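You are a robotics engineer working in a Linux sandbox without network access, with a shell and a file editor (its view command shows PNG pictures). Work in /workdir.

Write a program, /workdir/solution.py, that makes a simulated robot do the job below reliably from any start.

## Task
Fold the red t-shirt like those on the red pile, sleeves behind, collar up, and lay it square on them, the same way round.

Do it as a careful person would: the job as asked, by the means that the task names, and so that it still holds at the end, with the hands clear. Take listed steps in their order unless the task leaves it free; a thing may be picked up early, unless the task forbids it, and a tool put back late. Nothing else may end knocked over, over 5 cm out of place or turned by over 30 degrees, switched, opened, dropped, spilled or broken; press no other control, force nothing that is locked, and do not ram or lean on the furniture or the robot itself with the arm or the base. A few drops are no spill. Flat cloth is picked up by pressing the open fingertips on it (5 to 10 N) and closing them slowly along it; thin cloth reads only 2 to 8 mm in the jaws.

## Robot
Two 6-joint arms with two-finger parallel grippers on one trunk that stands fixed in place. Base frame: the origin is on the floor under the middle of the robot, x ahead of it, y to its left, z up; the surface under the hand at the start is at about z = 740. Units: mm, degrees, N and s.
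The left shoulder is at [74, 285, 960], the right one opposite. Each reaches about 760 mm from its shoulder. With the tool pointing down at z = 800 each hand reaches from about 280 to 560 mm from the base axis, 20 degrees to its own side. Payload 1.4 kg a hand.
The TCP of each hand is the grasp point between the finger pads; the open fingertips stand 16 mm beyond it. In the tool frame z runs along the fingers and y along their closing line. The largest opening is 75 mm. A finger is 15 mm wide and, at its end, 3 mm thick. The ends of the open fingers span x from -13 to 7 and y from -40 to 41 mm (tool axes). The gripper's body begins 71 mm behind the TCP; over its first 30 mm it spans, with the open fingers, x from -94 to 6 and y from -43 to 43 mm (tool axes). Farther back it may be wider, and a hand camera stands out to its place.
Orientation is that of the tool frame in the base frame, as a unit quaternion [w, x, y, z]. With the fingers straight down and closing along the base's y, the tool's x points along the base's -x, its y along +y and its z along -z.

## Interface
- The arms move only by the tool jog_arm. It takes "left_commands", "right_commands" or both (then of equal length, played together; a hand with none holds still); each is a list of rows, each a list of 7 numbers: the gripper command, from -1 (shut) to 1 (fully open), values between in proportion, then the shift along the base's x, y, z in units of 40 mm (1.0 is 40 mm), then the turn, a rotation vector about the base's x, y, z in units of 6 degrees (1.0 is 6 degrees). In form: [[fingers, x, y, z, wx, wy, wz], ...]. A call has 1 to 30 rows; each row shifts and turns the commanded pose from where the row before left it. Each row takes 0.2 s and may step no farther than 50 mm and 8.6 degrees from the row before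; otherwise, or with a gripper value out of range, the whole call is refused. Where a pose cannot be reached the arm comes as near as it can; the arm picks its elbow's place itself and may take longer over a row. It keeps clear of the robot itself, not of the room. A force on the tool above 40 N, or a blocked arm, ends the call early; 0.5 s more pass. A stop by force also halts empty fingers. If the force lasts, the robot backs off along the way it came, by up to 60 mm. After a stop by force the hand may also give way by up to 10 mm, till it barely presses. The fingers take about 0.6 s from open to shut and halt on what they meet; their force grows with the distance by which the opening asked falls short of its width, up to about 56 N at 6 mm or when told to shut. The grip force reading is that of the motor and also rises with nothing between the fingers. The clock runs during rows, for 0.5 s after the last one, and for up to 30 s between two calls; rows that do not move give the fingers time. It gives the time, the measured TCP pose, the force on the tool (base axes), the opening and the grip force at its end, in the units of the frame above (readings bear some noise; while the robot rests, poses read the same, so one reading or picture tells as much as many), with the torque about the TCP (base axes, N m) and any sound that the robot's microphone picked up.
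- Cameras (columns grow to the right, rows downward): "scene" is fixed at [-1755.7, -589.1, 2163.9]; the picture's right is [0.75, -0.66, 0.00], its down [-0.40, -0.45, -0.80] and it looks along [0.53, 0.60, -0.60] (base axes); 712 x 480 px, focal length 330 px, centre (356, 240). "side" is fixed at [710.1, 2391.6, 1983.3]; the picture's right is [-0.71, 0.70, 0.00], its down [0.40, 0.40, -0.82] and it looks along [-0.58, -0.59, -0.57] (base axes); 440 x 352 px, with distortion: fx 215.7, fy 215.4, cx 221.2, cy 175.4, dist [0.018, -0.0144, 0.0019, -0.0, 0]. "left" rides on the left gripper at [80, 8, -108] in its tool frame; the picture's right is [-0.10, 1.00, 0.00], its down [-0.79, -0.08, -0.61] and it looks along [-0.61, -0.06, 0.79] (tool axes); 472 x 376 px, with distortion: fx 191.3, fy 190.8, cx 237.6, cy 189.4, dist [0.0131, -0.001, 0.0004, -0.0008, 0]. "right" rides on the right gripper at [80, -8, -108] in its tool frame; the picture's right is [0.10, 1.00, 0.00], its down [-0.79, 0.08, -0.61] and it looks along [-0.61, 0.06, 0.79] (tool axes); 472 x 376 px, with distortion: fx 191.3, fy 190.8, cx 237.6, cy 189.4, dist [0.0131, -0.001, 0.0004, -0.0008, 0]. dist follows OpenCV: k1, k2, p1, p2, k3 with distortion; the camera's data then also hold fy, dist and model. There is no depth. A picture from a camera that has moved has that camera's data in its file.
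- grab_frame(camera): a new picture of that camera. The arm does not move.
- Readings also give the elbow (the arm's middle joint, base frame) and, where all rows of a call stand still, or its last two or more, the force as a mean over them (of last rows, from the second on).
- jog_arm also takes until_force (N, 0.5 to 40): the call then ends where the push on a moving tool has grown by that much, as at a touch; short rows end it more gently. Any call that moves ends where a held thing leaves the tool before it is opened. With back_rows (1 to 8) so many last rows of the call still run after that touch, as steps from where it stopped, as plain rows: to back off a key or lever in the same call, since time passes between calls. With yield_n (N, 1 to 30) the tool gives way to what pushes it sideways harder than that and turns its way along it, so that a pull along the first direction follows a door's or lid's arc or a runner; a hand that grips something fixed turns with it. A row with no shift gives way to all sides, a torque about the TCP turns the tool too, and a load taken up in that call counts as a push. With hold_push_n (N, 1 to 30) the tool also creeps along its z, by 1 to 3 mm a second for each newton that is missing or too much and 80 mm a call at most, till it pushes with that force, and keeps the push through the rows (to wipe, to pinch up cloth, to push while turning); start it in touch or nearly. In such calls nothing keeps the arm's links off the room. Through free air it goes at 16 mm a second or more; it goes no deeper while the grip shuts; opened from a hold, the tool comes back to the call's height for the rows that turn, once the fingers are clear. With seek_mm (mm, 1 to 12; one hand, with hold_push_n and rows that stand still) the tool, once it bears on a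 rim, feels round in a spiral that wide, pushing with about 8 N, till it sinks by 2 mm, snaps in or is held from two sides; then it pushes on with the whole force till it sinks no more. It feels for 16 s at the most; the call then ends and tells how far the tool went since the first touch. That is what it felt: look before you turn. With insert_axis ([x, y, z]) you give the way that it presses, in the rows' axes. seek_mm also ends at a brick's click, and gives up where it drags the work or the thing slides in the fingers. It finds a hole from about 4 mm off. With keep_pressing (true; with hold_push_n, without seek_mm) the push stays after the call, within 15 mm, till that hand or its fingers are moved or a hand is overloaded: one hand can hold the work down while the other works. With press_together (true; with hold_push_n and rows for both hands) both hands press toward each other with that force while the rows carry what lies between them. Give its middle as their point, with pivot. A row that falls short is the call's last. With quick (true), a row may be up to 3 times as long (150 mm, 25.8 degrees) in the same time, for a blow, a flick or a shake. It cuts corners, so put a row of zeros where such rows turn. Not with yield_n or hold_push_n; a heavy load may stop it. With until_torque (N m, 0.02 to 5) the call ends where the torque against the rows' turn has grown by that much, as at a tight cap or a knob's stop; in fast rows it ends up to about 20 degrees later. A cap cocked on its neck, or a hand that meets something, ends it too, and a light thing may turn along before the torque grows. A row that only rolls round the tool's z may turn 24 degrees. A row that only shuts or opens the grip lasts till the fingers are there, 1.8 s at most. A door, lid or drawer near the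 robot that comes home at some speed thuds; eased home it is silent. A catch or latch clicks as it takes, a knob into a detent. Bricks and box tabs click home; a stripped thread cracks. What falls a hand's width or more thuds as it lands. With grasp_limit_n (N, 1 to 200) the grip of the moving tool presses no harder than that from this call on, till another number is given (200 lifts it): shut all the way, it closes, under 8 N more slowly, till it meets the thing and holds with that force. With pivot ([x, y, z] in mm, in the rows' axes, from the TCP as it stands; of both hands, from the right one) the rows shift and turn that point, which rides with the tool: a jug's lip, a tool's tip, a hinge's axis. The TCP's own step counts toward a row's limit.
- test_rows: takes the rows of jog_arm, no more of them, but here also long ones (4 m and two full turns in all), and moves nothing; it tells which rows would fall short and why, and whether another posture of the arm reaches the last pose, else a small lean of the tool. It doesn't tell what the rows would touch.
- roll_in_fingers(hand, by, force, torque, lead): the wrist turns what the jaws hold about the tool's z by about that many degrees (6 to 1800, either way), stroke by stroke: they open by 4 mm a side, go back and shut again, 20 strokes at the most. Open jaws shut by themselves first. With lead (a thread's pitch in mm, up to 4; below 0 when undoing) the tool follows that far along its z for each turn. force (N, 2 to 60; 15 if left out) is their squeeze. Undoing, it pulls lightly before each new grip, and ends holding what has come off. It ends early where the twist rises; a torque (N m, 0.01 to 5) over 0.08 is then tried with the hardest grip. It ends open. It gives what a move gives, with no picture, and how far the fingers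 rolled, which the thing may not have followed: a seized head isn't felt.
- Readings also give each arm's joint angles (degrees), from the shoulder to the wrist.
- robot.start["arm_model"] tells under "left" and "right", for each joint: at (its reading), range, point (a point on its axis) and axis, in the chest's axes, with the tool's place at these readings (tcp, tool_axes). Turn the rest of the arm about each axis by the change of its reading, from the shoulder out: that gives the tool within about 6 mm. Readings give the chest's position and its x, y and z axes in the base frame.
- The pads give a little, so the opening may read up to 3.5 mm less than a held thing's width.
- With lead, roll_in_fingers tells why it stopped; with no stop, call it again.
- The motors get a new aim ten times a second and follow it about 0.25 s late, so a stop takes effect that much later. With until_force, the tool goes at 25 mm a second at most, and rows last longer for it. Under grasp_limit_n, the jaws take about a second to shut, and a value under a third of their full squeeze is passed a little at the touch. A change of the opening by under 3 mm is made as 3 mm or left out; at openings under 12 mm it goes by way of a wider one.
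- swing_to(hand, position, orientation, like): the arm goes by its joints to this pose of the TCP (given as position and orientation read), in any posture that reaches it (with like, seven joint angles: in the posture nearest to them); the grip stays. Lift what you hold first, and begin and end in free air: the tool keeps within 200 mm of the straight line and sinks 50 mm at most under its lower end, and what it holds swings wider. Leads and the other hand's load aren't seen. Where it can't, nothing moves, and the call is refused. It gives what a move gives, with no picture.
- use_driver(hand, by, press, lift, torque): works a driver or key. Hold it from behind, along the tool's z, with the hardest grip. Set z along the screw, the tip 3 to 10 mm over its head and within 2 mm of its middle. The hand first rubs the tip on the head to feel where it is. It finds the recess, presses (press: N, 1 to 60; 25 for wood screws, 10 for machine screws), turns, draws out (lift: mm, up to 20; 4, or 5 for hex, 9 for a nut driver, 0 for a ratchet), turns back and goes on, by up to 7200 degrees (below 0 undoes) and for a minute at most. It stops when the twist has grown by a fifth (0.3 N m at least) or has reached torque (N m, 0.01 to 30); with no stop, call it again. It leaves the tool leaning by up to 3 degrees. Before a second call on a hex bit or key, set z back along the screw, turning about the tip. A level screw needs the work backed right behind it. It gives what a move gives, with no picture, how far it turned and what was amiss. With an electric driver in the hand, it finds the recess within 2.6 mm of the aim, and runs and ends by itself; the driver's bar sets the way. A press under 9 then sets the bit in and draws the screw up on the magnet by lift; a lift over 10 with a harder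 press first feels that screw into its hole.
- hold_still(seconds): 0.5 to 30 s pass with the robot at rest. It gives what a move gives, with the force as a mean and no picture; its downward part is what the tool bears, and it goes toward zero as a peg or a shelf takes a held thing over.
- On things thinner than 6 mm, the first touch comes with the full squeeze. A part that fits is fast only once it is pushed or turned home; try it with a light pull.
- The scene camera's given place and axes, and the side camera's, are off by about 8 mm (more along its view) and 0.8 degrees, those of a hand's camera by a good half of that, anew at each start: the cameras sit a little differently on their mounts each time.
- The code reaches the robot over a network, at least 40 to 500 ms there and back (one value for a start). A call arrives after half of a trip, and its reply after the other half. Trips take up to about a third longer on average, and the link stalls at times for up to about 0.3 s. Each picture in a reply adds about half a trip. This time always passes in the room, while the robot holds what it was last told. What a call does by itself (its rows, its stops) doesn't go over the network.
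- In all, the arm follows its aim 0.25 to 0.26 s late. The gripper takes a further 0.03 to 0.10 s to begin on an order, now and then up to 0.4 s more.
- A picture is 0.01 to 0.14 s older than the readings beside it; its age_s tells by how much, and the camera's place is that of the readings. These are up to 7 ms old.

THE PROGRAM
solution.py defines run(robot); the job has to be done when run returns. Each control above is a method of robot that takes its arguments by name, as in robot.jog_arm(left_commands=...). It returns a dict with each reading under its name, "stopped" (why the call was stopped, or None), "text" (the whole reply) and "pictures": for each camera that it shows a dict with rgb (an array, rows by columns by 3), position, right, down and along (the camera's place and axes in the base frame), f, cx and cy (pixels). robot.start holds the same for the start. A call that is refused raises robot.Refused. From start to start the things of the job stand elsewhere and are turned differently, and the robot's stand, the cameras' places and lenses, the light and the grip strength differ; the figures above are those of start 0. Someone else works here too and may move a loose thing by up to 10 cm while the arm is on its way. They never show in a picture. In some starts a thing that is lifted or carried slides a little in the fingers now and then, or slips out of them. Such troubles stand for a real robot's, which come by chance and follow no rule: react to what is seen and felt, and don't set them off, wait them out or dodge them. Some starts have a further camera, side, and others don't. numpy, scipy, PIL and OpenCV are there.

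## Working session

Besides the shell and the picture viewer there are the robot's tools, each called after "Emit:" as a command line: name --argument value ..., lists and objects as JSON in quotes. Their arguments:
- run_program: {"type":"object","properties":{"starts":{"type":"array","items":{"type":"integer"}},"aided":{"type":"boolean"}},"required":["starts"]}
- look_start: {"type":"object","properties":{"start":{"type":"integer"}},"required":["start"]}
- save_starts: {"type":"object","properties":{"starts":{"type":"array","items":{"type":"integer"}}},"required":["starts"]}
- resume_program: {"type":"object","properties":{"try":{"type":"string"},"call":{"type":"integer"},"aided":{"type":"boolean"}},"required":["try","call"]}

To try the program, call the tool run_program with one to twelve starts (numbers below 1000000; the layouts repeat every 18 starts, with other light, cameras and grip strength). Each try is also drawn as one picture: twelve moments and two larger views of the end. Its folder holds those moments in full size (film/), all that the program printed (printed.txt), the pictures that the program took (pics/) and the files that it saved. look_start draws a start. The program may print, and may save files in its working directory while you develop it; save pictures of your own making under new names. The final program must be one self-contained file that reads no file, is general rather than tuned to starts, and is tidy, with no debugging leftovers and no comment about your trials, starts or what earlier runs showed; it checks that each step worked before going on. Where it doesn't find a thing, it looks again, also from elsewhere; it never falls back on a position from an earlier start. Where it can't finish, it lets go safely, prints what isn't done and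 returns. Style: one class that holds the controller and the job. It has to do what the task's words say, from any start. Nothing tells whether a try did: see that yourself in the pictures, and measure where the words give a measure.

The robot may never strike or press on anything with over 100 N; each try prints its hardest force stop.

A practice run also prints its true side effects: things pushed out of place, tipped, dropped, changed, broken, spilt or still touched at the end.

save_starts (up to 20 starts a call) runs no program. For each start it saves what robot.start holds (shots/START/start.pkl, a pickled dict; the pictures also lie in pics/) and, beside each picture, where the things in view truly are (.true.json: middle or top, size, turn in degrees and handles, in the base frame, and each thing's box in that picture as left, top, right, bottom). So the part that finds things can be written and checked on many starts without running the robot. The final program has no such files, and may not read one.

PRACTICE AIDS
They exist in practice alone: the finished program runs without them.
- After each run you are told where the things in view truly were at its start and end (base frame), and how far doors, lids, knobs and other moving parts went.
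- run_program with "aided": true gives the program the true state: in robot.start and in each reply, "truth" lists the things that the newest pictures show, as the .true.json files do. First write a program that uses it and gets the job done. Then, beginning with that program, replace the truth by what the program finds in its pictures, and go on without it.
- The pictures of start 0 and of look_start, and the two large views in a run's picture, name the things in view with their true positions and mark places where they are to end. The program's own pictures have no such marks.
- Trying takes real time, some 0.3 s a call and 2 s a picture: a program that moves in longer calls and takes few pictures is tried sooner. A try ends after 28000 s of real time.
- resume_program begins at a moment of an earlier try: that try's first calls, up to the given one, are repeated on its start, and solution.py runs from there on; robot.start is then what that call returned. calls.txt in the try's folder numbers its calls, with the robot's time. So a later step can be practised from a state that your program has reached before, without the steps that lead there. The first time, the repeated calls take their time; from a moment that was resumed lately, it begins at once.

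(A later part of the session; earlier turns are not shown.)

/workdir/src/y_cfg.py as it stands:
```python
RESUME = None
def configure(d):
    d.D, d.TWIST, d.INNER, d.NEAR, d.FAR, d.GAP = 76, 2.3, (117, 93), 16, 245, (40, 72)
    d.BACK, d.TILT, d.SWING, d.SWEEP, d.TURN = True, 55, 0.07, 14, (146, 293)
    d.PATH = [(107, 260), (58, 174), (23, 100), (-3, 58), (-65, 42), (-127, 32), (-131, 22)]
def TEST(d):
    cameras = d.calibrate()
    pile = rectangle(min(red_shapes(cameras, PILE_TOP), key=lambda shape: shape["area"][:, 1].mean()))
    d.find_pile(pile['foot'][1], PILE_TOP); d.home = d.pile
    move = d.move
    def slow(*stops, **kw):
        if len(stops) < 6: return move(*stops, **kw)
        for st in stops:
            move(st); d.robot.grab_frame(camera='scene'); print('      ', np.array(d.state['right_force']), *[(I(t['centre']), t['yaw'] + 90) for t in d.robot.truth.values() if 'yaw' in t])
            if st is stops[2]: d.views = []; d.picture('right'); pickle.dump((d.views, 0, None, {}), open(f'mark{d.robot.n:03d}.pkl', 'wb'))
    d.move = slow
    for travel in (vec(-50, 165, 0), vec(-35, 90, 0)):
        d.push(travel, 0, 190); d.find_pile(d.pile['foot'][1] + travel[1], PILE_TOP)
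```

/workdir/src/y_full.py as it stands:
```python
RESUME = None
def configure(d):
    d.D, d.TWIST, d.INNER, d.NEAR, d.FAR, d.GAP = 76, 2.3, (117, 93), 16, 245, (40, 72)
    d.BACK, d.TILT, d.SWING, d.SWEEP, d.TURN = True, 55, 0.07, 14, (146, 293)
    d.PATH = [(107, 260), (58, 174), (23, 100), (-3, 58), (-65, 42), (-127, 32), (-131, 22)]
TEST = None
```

View /workdir/v/a.png

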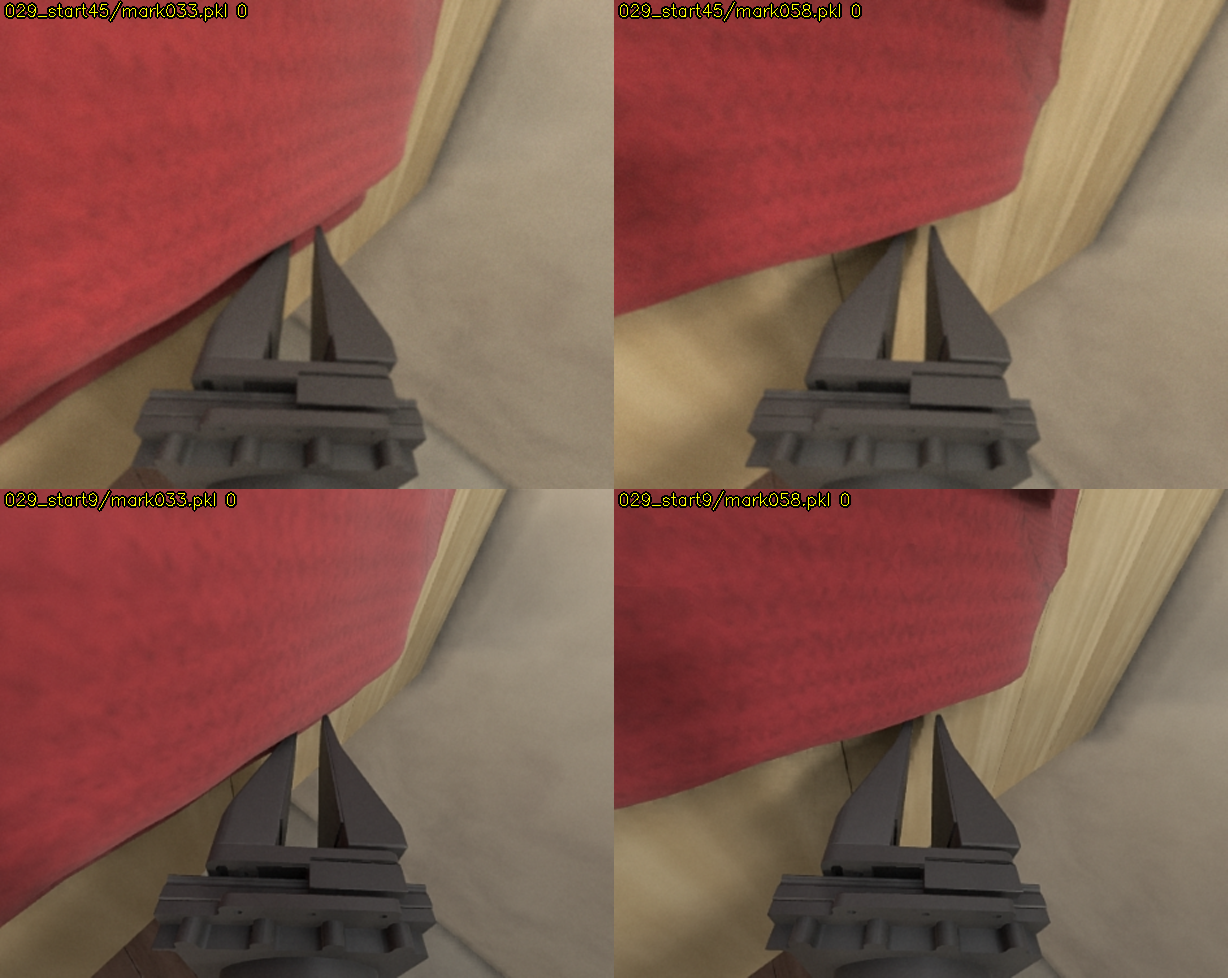

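```bash
cd /workdir/src; cp y_full.py y_cfg.py; wc -l *.py; cat a_geo.py; cat c_ctl.py
```

```text
  231 a_geo.py
  178 b_see.py
  271 c_ctl.py
  199 d_job.py
   23 dv.py
   17 ev.py
   55 fake.py
   22 fake_cfg.py
   10 last.py
    7 raw.py
   22 reg.py
   17 show.py
   14 t1.py
   27 t2.py
    7 t3.py
   17 t4.py
   16 t5.py
   16 t6.py
   12 t7.py
   15 t8.py
   16 t_cal.py
  111 x_dev.py
    6 y_cfg.py
    6 y_full.py
   16 zoom.py
 1331 total
"""Folds a red t-shirt like those on the red pile and lays it on them.

Lengths are in mm, in the robot's base frame. Headings, yaws and leans are in degrees.
"""
import cv2
import numpy as np
from scipy import ndimage
from scipy.spatial.transform import Rotation

HANDS = ("left", "right")
UP = np.array([0.0, 0.0, 1.0])
TABLE = 740.0           # height of the table top
PILE_TOP = TABLE + 36
FINGERTIP = 16.0        # the fingertips stand this far beyond the TCP
JOINTS = [0, 1, 3, 4, 5, 6]     # the six real joints among the seven readings

# Where both hands can work: the halved shirt lies on the left, and the pile is slid up beside it.
SHIRT_Y = 240.0
WORK_HEADING = -5.0
WORK_PLACE = {"foot": np.array([290.0, -180.0, 0.0]), "heading": WORK_HEADING}


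# ---------------------------------------------------------------- geometry

def vec(*values):
    return np.array(values, float)


def unit(vector):
    return vector / np.linalg.norm(vector)


def rotation(vector):
    return cv2.Rodrigues(np.asarray(vector, float))[0]


def rotation_vector(matrix):
    return Rotation.from_matrix(matrix).as_rotvec()


def axes_of(heading):
    """The level unit vectors along a heading and to the left of it."""
    c, s = np.cos(np.radians(heading)), np.sin(np.radians(heading))
    return vec(c, s, 0), vec(-s, c, 0)


def heading_of(vector):
    return np.degrees(np.arctan2(vector[1], vector[0]))


def at_height(point, z):
    return vec(point[0], point[1], z)


def bar(middle, length, heading=0.0):
    """The ends, left one first, of a level line that lies across the heading."""
    return middle + np.outer([0.5, -0.5], length * axes_of(heading)[1])


def middle_of(pile):
    return pile["foot"] + 184 * axes_of(pile["heading"])[0]


def tool_axes(yaw, lean=0.0, toward=None):
    """Fingers down and closing across the yaw, then leant so that they point `toward`."""
    across = axes_of(yaw if toward is None else toward)[1]
    return rotation(-np.radians(lean) * across) @ rotation(np.radians(yaw) * UP) @ np.diag([-1.0, 1, -1])


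# -------------------------------------------------------------- kinematics

def read_arm(start, hand):
    model = start["arm_model"][hand]
    chest, frame = np.array(start["chest position"]), np.array(start["chest axes"]).T
    limits = np.array(model["range"])[JOINTS] + [4, -4]
    limits[2, 0] = 30       # a straighter elbow is close to singular
    axes = np.array(model["axis"])[JOINTS] @ frame.T
    return {"at": np.radians(model["at"])[JOINTS],
            "limits": np.radians(limits).T,
            "points": np.array(model["point"])[JOINTS] @ frame.T + chest,
            "axes": axes / np.linalg.norm(axes, axis=1)[:, None],
            "tcp": frame @ model["tcp"] + chest,
            "tool": Rotation.from_matrix(frame @ np.array(model["tool_axes"]).T).as_matrix()}


def forward(arm, joints):
    """The tool's place and axes, and the joints' points and axes, at these joint angles."""
    turn, shift, points, axes = np.eye(3), np.zeros(3), [], []
    for point, axis, angle in zip(arm["points"], arm["axes"], joints - arm["at"]):
        points.append(turn @ point + shift)
        axes.append(turn @ axis)
        turn = turn @ rotation(axis * angle)
        shift = points[-1] - turn @ point
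    return turn @ arm["tcp"] + shift, turn @ arm["tool"], np.array(points), np.array(axes)


def inverse(arm, place, axes, joints):
    """Joint angles that reach the place, with the tool's axes as near as the limits allow."""
    weight = 10.0
    joints = np.clip(joints, *arm["limits"])
    for _ in range(40):
        now, now_axes, points, hinges = forward(arm, joints)
        error = np.r_[place - now, weight * rotation_vector(axes @ now_axes.T)]
        jacobian = np.vstack([np.cross(hinges, now - points).T, weight * hinges.T])
        damping = 20 + 30 * np.linalg.norm(error[:3])
        free, step = np.ones(6, bool), np.zeros(6)
        for _ in range(4):
            part = jacobian[:, free]
            rest = error - jacobian[:, ~free] @ step[~free]
            step[free] = np.linalg.solve(part.T @ part + damping * np.eye(free.sum()), part.T @ rest)
            allowed = np.clip(joints + step, *arm["limits"]) - joints
            blocked, step = np.abs(allowed - step) > 1e-9, allowed
            if not blocked.any():
                break
            free &= ~blocked
        joints = joints + step * min(1, 0.4 / max(np.abs(step).max(), 1e-9))
        if np.abs(step).max() < 1e-3:
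            break
    return joints


def joint_errors(arm, joints):
    """Matrix from an arm's 18 error terms (offset, sag, backlash) to its joints' errors."""
    place, axes, points, hinges = forward(arm, joints)
    links = [(1, 1.2, (points[1] + points[2]) / 2), (2, 1.0, (points[2] + points[3]) / 2),
             (4, 0.5, points[4]), (5, 0.8, place - 110 * axes[:, 2])]
    torque = sum(0.0098 * mass * (np.cross(UP, centre - points) * hinges).sum(1) * (np.arange(6) <= last)
                 for last, mass, centre in links)
    return np.hstack([np.eye(6), np.diag(torque), np.diag(np.tanh(torque / 0.08))])


def camera_errors(arm, joints, camera):
    """Matrix from those terms and the mount's six to the turn and shift of the hand's camera."""
    _, axes, points, hinges = forward(arm, joints)
    jacobian = np.vstack([hinges.T, np.cross(hinges, camera["position"] - points).T])
    return np.hstack([jacobian @ joint_errors(arm, joints), np.kron(np.eye(2), axes)])


# ---------------------------------------------------------------- pictures

def corrected(camera, error):
    turn = rotation(error[:3])
    return {**camera, "position": camera["position"] + error[3:],
            **{name: turn @ camera[name] for name in ("right", "down", "along")}}


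def sample(camera, image, points):
    """The image's values where the camera sees the points; zero outside the picture."""
    rays = (points - camera["position"]).astype("f4")
    depth = np.maximum(rays @ np.float32(camera["along"]), 1)
    x, y = rays @ np.float32(camera["right"]) / depth, rays @ np.float32(camera["down"]) / depth
    k1, k2, p1, p2, k3 = camera.get("dist", (0, 0, 0, 0, 0))
    r2 = np.minimum(x * x + y * y, 4)
    gain = 1 + r2 * (k1 + r2 * (k2 + r2 * k3))
    column = camera["cx"] + camera["f"] * (x * gain + 2 * p1 * x * y + p2 * (r2 + 2 * x * x))
    row = camera["cy"] + camera.get("fy", camera["f"]) * (y * gain + 2 * p2 * x * y + p1 * (r2 + 2 * y * y))
    return cv2.remap(image, (column - 0.5).astype("f4"), (row - 0.5).astype("f4"), cv2.INTER_LINEAR)


def grown(mask, by):
    return cv2.dilate(mask.astype("u1"), np.ones((2 * by + 1, 2 * by + 1))) > 0


def colour_layers(rgb):
    """Per pixel: redness (0 to 1), log brightness, is bare wood, is not hidden by the robot."""
    log = np.log(rgb.astype("f4") + 6)
    smooth = cv2.GaussianBlur(log, (0, 0), 1)
    warm, yellow, bright = smooth[..., 0] - smooth[..., 1], smooth[..., 1] - smooth[..., 2], smooth.mean(2)
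    red = warm > 0.55
    likely = ~red & (yellow > 0.17) & (bright > 4.3)
    if not likely.any():
        likely = np.ones_like(red)
    warm0, yellow0, bright0 = (np.median(layer[likely]) for layer in (warm, yellow, bright))
    wood = (np.abs(warm - warm0) < 0.11) & (np.abs(yellow - yellow0) < 0.15) & (bright > bright0 - 0.55)
    rim = grown(red, 3) & (bright > bright0 - 1) & (warm > warm0 - 0.05)
    robot = grown((warm < warm0 - 0.03) & (yellow < yellow0 - 0.12) & (bright < bright0 - 0.45), 3)
    known = red | wood | rim & grown(wood, 4)
    return np.dstack([np.clip((warm - 0.3) / 0.5, 0, 1), log.mean(2), ~grown(~wood, 1), known & ~robot]).astype("f4")


def table_features(camera, layers, points, blur, grain_weight):
    """The cloth's outline and the wood's grain as one camera sees them on the table, and their weights."""
    def soften(image, sigma=blur):
        return cv2.GaussianBlur(image, (0, 0), sigma)

    rays = (points - camera["position"]).astype("f4")
    distance = np.linalg.norm(rays, axis=2)
    quality = np.clip(-rays[..., 2] / distance * (400 / distance) ** 2, 0, 1)
    cloth, table = sample(camera, layers, points + 7 * UP), sample(camera, layers, points)
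    known = soften(cloth[..., 3])
    outline = soften(cloth[..., 0] * cloth[..., 3]) / (known + 1e-3)
    wood = (table[..., 2] > 0.99).astype("f4")
    shade, bare = table[..., 1] * wood, soften(wood)
    grain = soften(shade) / (bare + 1e-3) - soften(shade, 4 * blur) / (soften(wood, 4 * blur) + 1e-3)
    weights = [np.clip(5 * known - 4, 0, 1) * (0.15 if grain_weight else 1), np.clip(5 * bare - 4, 0, 1) * grain_weight]
    return [outline / 0.12, grain / 0.012], quality * np.array(weights), rays


def fit_errors(cameras, design, spread):
    """The error terms with which all cameras agree on the table (Gauss-Newton, coarse to fine).

    design[n] takes the terms to the turn and shift of camera n; spread holds their likely sizes.
    """
    layers = [colour_layers(camera["rgb"]) for camera in cameras]
    terms, flat = np.zeros(len(spread)), np.vstack(design)
    for cell, blur, grain_weight in [(10, 24, 0)] * 3 + [(6, 12, 0)] * 3 + [(4, 6, 0.3)] * 3 + [(3, 3, 1)] * 4:
        points = np.dstack(np.broadcast_arrays(*np.ogrid[230:860:cell, -700:600:cell], TABLE))
        views = [table_features(corrected(camera, rows @ terms), layer, points, blur / cell, grain_weight)
                 for camera, layer, rows in zip(cameras, layers, design)]
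        values, weights, rays = (np.array(part, "f4") for part in zip(*views))
        normal, gradient = np.zeros((len(flat), len(flat))), np.zeros(len(flat))
        for value, weight in zip(values.swapaxes(0, 1), weights.swapaxes(0, 1)):
            def mean(images):
                return (images * weight).sum(0) / (weight.sum(0) + 1e-6)

            weight /= 1 + (value - mean(value)) ** 2
            slope_x, slope_y = (mean(slope) for slope in np.gradient(value, cell, axis=(1, 2)))
            used = ((weight > 0.02).sum(0) > 1) & (np.hypot(slope_x, slope_y) > 0.01)
            slope, residual, weighted = np.c_[slope_x[used], slope_y[used]], value - mean(value), []
            for n, ray in enumerate(rays[:, used]):
                pull = np.c_[slope, -(slope * ray[:, :2]).sum(1) / ray[:, 2]]
                jacobian, block = -np.c_[np.cross(ray, pull), pull].astype(float), slice(6 * n, 6 * n + 6)
                weighted.append(jacobian * weight[n][used][:, None])
                normal[block, block] += weighted[-1].T @ jacobian
                gradient[block] += weighted[-1].T @ residual[n][used]
            weighted = np.hstack(weighted)
            normal -= weighted.T @ (weighted / (weight.sum(0)[used][:, None] + 1e-6))
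        trust = (cell / blur) ** 2 / 12
        terms -= 1.3 * np.linalg.solve(trust * flat.T @ normal @ flat + np.diag(spread ** -2.0),
                                       trust * flat.T @ gradient + terms / spread ** 2)
    return terms


# ------------------------------------------------------ controller and job

class ShirtFolder:
    """Moves both hands, measures what the hand cameras see, and does the job step by step."""

    def __init__(self, robot):
        self.robot, self.state = robot, robot.start
        self.arms = {hand: read_arm(robot.start, hand) for hand in HANDS}
        self.errors = {hand: np.zeros(24) for hand in HANDS}
        self.gaps = {hand: self.state[f"{hand}_gripper_width"] for hand in HANDS}
        self.holding, self.sent, self.aims = (), {}, {}
        self.home = self.pile = None        # where the pile belongs, and where it was last seen
        self.start_from_readings()

    # ---- readings

    def joints(self, hand):
        return np.radians(self.state[f"{hand}_joint angles"])[JOINTS]

    def joint_error(self, hand, joints):
        return joint_errors(self.arms[hand], joints) @ self.errors[hand][:18]

    def start_from_readings(self):
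        for hand in HANDS:
            turn = Rotation.from_quat(np.roll(self.state[f"{hand}_orientation"], -1))
            self.sent[hand] = np.array(self.state[f"{hand}_position"]), turn.as_matrix()
            self.aims[hand] = self.joints(hand) + self.joint_error(hand, self.joints(hand))

    def fingertips(self, hand, joints=None):
        """Where the fingertips are at these true joint angles (left out: now), and the tool's axes."""
        if joints is None:
            joints = self.joints(hand) + self.joint_error(hand, self.joints(hand))
        place, axes = forward(self.arms[hand], joints)[:2]
        return place + FINGERTIP * axes[:, 2], axes

    def aimed(self, hand):
        return self.fingertips(hand, self.aims[hand])

    def lag(self, hand):
        return np.array(self.state[f"{hand}_position"]) - self.sent[hand][0]

    def has_cloth(self, hand, least=0.5):
        return least < self.state[f"{hand}_gripper_width"] < 15

    # ---- poses

    def solve(self, hand, point, axes, joints=None):
        if joints is None:
            joints = np.radians([-self.bearing(hand, point), 20, 90, 50, 90, 0])
        return inverse(self.arms[hand], point - FINGERTIP * axes[:, 2], axes, joints)

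    def reaches(self, hand, point, axes, slack=0.03):
        got, got_axes = self.fingertips(hand, self.solve(hand, point, axes))
        return np.linalg.norm(got - point) < 1 and np.linalg.norm(rotation_vector(got_axes @ axes.T)) < slack

    def bearing(self, hand, point):
        return heading_of(point - self.arms[hand]["points"][0])

    def pose(self, hand, point, yaw, least_lean=0):
        """A pose with the fingertips at the point, leant away from the shoulder as little as it takes."""
        point = np.asarray(point, float)
        for lean in range(least_lean, 126, 5):
            axes = tool_axes(yaw, lean, self.bearing(hand, point))
            if self.reaches(hand, point, axes):
                break
        return point, axes

    def pinch_pose(self, hand, point, yaw, most_lean=48):
        """A pose with both fingertips on the surface at the point, as near to upright and to the yaw as it can be.

        Pressed down, the fingertips slide a little away from the shoulder. Leant further, the camera would touch.
        """
        bearing = self.bearing(hand, point)
        options = [(lean, share * (bearing - yaw)) for lean in range(0, most_lean + 1, 3) for share in (0, 0.15, 0.3, 0.5, 0.75, 1)]
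        for lean, swing in sorted(options, key=lambda option: option[0] + abs(option[1])):
            tip, axes = point - 5 * axes_of(bearing)[0] + 7 * np.sin(np.radians(lean)) * UP, tool_axes(yaw + swing, lean)
            if self.reaches(hand, tip - 15 * UP, axes) and self.reaches(hand, tip + 12 * UP, axes):
                return tip, axes
        return None

    # ---- motion

    def plan(self, stop, hands):
        """Rows of true joint angles and finger gaps that lead from the last aim to a stop."""
        pace, begin = stop.get("pace", 45), {hand: self.aimed(hand) for hand in hands}
        goal, count = dict(begin), stop.get("rows", 1)
        for hand in set(hands) & set(stop):
            goal[hand] = self.fingertips(hand, self.solve(hand, *stop[hand]))
        shifts = {hand: (goal[hand][0] - begin[hand][0], rotation_vector(goal[hand][1] @ begin[hand][1].T)) for hand in hands}
        for shift, turn in shifts.values():
            count = max(count, int(np.ceil(max(np.linalg.norm(shift) / pace, np.degrees(np.linalg.norm(turn)) / 7.5))))
        rows = [{} for _ in range(count)]
        for hand, (shift, turn) in shifts.items():
            wanted = np.broadcast_to(stop.get("gap", self.gaps[hand]), 2)[HANDS.index(hand)]
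            gaps = np.linspace(self.gaps[hand], wanted if hand in stop else self.gaps[hand], count + 1)
            for n, row in enumerate(rows, 1):
                if hand in stop:
                    self.aims[hand] = self.solve(hand, begin[hand][0] + shift * n / count,
                                                 rotation(turn * n / count) @ begin[hand][1], self.aims[hand])
                row[hand] = self.aims[hand], gaps[n]
            self.gaps[hand] = gaps[-1]
        return rows

    def commands(self, row):
        """The jog_arm rows (mostly one) that take the commanded poses to a planned row."""
        steps = {}
        for hand, (joints, gap) in row.items():
            place, axes = forward(self.arms[hand], joints - self.joint_error(hand, joints))[:2]
            turn = np.degrees(rotation_vector(axes @ self.sent[hand][1].T))
            steps[hand], self.sent[hand] = (gap / 37.5 - 1, place - self.sent[hand][0], turn), (place, axes)
        count = 1 + int(max(max(np.linalg.norm(shift) / 49.5, np.linalg.norm(turn) / 8.5) for _, shift, turn in steps.values()))
        return [{hand: [min(grip, 1.0), *(shift / 40 / count), *(turn / 6 / count)]
                 for hand, (grip, shift, turn) in steps.items()}] * count

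    def jog(self, rows):
        self.state = self.robot.jog_arm(**{f"{hand}_commands": [row[hand] for row in rows] for hand in rows[0]})

    def move(self, *stops, tries=3):
        """Go through the stops: dicts with a pose per hand and, if wanted, a finger gap, a pace and a least row count."""
        hands = [hand for hand in HANDS if any(hand in stop for stop in stops)] or HANDS
        track = [(number, row, command) for number, stop in enumerate(stops)
                 for row in self.plan(stop, hands) for command in self.commands(row)]
        for first in range(0, len(track), 30):
            part = track[first:first + 30]
            self.jog([command for _, _, command in part])
            cut_short = self.state["stopped"] or "out of reach" in self.state["text"]
            dropped = [hand for hand in self.holding if not self.has_cloth(hand)]
            if not cut_short and not dropped:
                continue
            self.start_from_readings()
            number, row, _ = min(part, key=lambda entry: sum(
                np.linalg.norm(self.fingertips(hand, joints)[0] - self.aimed(hand)[0])
                + abs(gap - self.state[f"{hand}_gripper_width"]) for hand, (joints, gap) in entry[1].items()))
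            self.gaps.update({hand: gap for hand, (_, gap) in row.items()})
            if dropped:
                raise RuntimeError(f"the shirt slipped out of the {dropped[0]} hand")
            if tries == 0:
                raise RuntimeError(f"the arms were stopped: {self.state['stopped'] or 'out of reach'}")
            rest = stops[number + (not self.state["stopped"]):]
            return self.move(*rest, tries=tries - 1) if rest else None

    def both(self, points, yaws, least_lean=0, **options):
        """A stop for both hands."""
        leans = np.broadcast_to(least_lean, 2)
        return {**{hand: self.pose(hand, *wanted) for hand, *wanted in zip(HANDS, points, yaws, leans)}, **options}

    def shifted(self, poses, by, **options):
        return {**{hand: (point + by, axes) for hand, (point, axes) in poses.items()}, **options}

    # ---- looking

    def picture(self, hand):
        camera = self.robot.grab_frame(camera=hand)["pictures"][hand]
        return corrected(camera, camera_errors(self.arms[hand], self.joints(hand), camera) @ self.errors[hand])

    def view_pose(self, hand, x, y, z=1050, yaw=0, lean=8):
        return vec(x, y, z), tool_axes(yaw, lean, self.bearing(hand, vec(x, y, z)) if yaw else 0)

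    def look(self, **places):
        """Pictures from above the table, with the hands at these (x, y)."""
        self.move({**{hand: self.view_pose(hand, *place) for hand, place in places.items()}, "gap": 8})
        return [self.picture(hand) for hand in places]

    def survey(self, y, height, span=(-np.inf, np.inf)):
        """The red shape nearest to this y, from views of the nearer hand; if it sees none, from other places too."""
        hand, other = HANDS if y > 0 else HANDS[::-1]
        side, cameras = np.sign(y), []
        self.move({other: self.view_pose(other, 260, -side * 330, 1000)})
        for spread, reach in ((120, 408), (260, 470)):
            places = [(255, side * np.clip(abs(y) + shift, 60, 540), 1030, 0, 3) for shift in (spread, -spread)]
            cameras += [self.look(**{hand: place})[0] for place in places + [(reach, y, 1090, 0, 28)]]
            shapes = red_shapes(cameras, height, span)
            if shapes:
                return min(shapes, key=lambda shape: abs(shape["area"][:, 1].mean() - y))
        raise RuntimeError("no red cloth is to be seen where it should lie")

    def calibrate(self):
        """Find the joints' and the camera mounts' errors from views of the table; give those views."""
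        views = [((282, 280), (282, -120)),
                 ((408, 280, 1096, 0, 28), (408, -120, 1096, 0, 28)),
                 ((520, 200, 865, -12, 15), (520, -200, 865, 12, 15)),
                 ((400, 200, 964, 80, 5), (400, -200, 964, -80, 5)),
                 ((400, 380, 844, -90, 0), (400, -200, 844, 90, 0)),
                 ((282, 130), (282, -400))]
        cameras, design = [], np.zeros((2 * len(views), 6, 48 + 12 * len(views)))
        for left, right in views:
            for side, camera in enumerate(self.look(left=left, right=right)):
                n, hand = len(cameras), HANDS[side]
                design[n, :, 24 * side:24 * side + 24] = camera_errors(self.arms[hand], self.joints(hand), camera)
                design[n, :, 48 + 6 * n:54 + 6 * n] = np.eye(6)
                cameras.append(camera)
        offsets, sag, backlash = [1.2, 0.7, 0.7, 1.5, 1.2, 2], [0.01, 0.05, 0.1, 0.5, 0.5, 0.5], [0.01, 0.1, 0.1, 0.4, 0.4, 0.4]
        per_arm = np.r_[np.radians(offsets + sag + backlash + [0.3] * 3), [2.5] * 3]
        per_picture = np.r_[np.radians([0.15] * 3), [1.0] * 3]
        terms = fit_errors(cameras, design, np.r_[np.tile(per_arm, 2), np.tile(per_picture, len(cameras))])
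        for side, hand in enumerate(HANDS):
            self.errors[hand] = terms[24 * side:24 * side + 24]
            self.aims[hand] = self.aims[hand] + self.joint_error(hand, self.aims[hand])
        return [corrected(camera, rows @ terms) for camera, rows in zip(cameras, design)]

    # ---- handling cloth

    def hover(self, poses, gap, *expected):
        """Bring the open fingers over these poses, and see that each (shape, height) still lies where it was."""
        if not all(poses.values()):
            raise RuntimeError("the hands cannot reach the cloth")
        self.move(self.shifted(poses, 70 * UP, gap=gap))
        cameras = [self.picture(hand) for hand in poses if expected]
        if not all(still_there(cameras, *thing) for thing in expected):
            raise RuntimeError("the cloth has been moved")

    def pinch(self, poses, least=0.5):
        """Press the open fingertips on the cloth and close them slowly; give the points that they hold.

        Fingers that catch nothing, or less than the least thickness, spread the cloth again and press harder.
        """
        gaps, trying = [self.gaps[hand] for hand in HANDS], poses
        for depth in (15, 21, 27):
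            rows = int(max(gaps[HANDS.index(hand)] for hand in trying) / 6.5)
            if depth == 15:
                self.move(self.shifted(poses, 12 * UP, pace=35), self.shifted(poses, -12 * UP, rows=2))
            else:
                self.move(self.shifted(trying, -12 * UP, gap=gaps, rows=rows), {"rows": 2})
            self.move(self.shifted(trying, (2 - depth) * UP), self.shifted(trying, -depth * UP, gap=0, rows=rows), {"rows": 2})
            trying = {hand: pose for hand, pose in poses.items() if not self.has_cloth(hand, least)}
            if not trying:
                break
        if not all(self.has_cloth(hand) for hand in poses):
            raise RuntimeError("the fingers did not get hold of the cloth")
        self.holding += tuple(poses)
        return np.array([self.fingertips(hand)[0] for hand in poses])

    def stretch(self):
        """Draw the hands apart until the cloth between them is taut; give their level distance."""
        poses = {hand: self.aimed(hand) for hand in HANDS}
        way = unit(at_height(poses["left"][0] - poses["right"][0], 0))
        for extra in range(6, 50, 6):
            self.move({hand: (point + sign * extra * way, axes) for sign, (hand, (point, axes)) in zip((1, -1), poses.items())})
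            if (self.lag("left") - self.lag("right")) @ way < -11:
                break
        return (self.fingertips("left")[0] - self.fingertips("right")[0]) @ way

    def laying(self, ends, way, lengths, yaws, least_lean=0):
        """Stops that lay hanging cloth of these lengths flat while the hands travel this way to the end points."""
        stops = []
        for share in (0, 0.15, 0.35, 0.6, 0.8, 0.93, 1):
            points = [end - (1 - share) * length * way + length * (1 - share ** 1.15) ** (1 / 1.15) * UP
                      for end, length in zip(ends, lengths)]
            stops.append(self.both(points, yaws, least_lean, pace=30 if share < 0.9 else 18))
        return stops

    def let_go(self, sweep=0 * UP, gap=24):
        """Open the fingers, slide them off the cloth by the sweep and draw them back."""
        poses, self.holding = {hand: self.aimed(hand) for hand in HANDS}, ()
        back = [{hand: (point + sweep + by * (UP - axes[:, 2]) / 2, axes) for hand, (point, axes) in poses.items()} for by in (0, 30, 110)]
        self.move({**poses, "gap": gap}, {"rows": 2}, {**back[0], "pace": 10}, {**back[1], "pace": 20}, back[2])

    def put_down(self):
        """After a mishap: lay what a hand still holds on the table, open the fingers and lift them clear."""
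        self.start_from_readings()
        self.holding = ()
        for hand in HANDS:
            point = self.aimed(hand)[0]
            if self.has_cloth(hand) and self.gaps[hand] == 0 and point[2] > TABLE + 100:
                side = 1 if hand == "left" else -1
                ends = np.array([vec(400, 330, TABLE + 20), vec(400, -20, TABLE + 20)])
                self.move(self.both(ends + [0, 0, 560], (0, 0)), self.both(ends + [120, -40 * side, 300], (0, 0), pace=30),
                          self.both(ends, (0, 0), pace=30))
        self.let_go()
```

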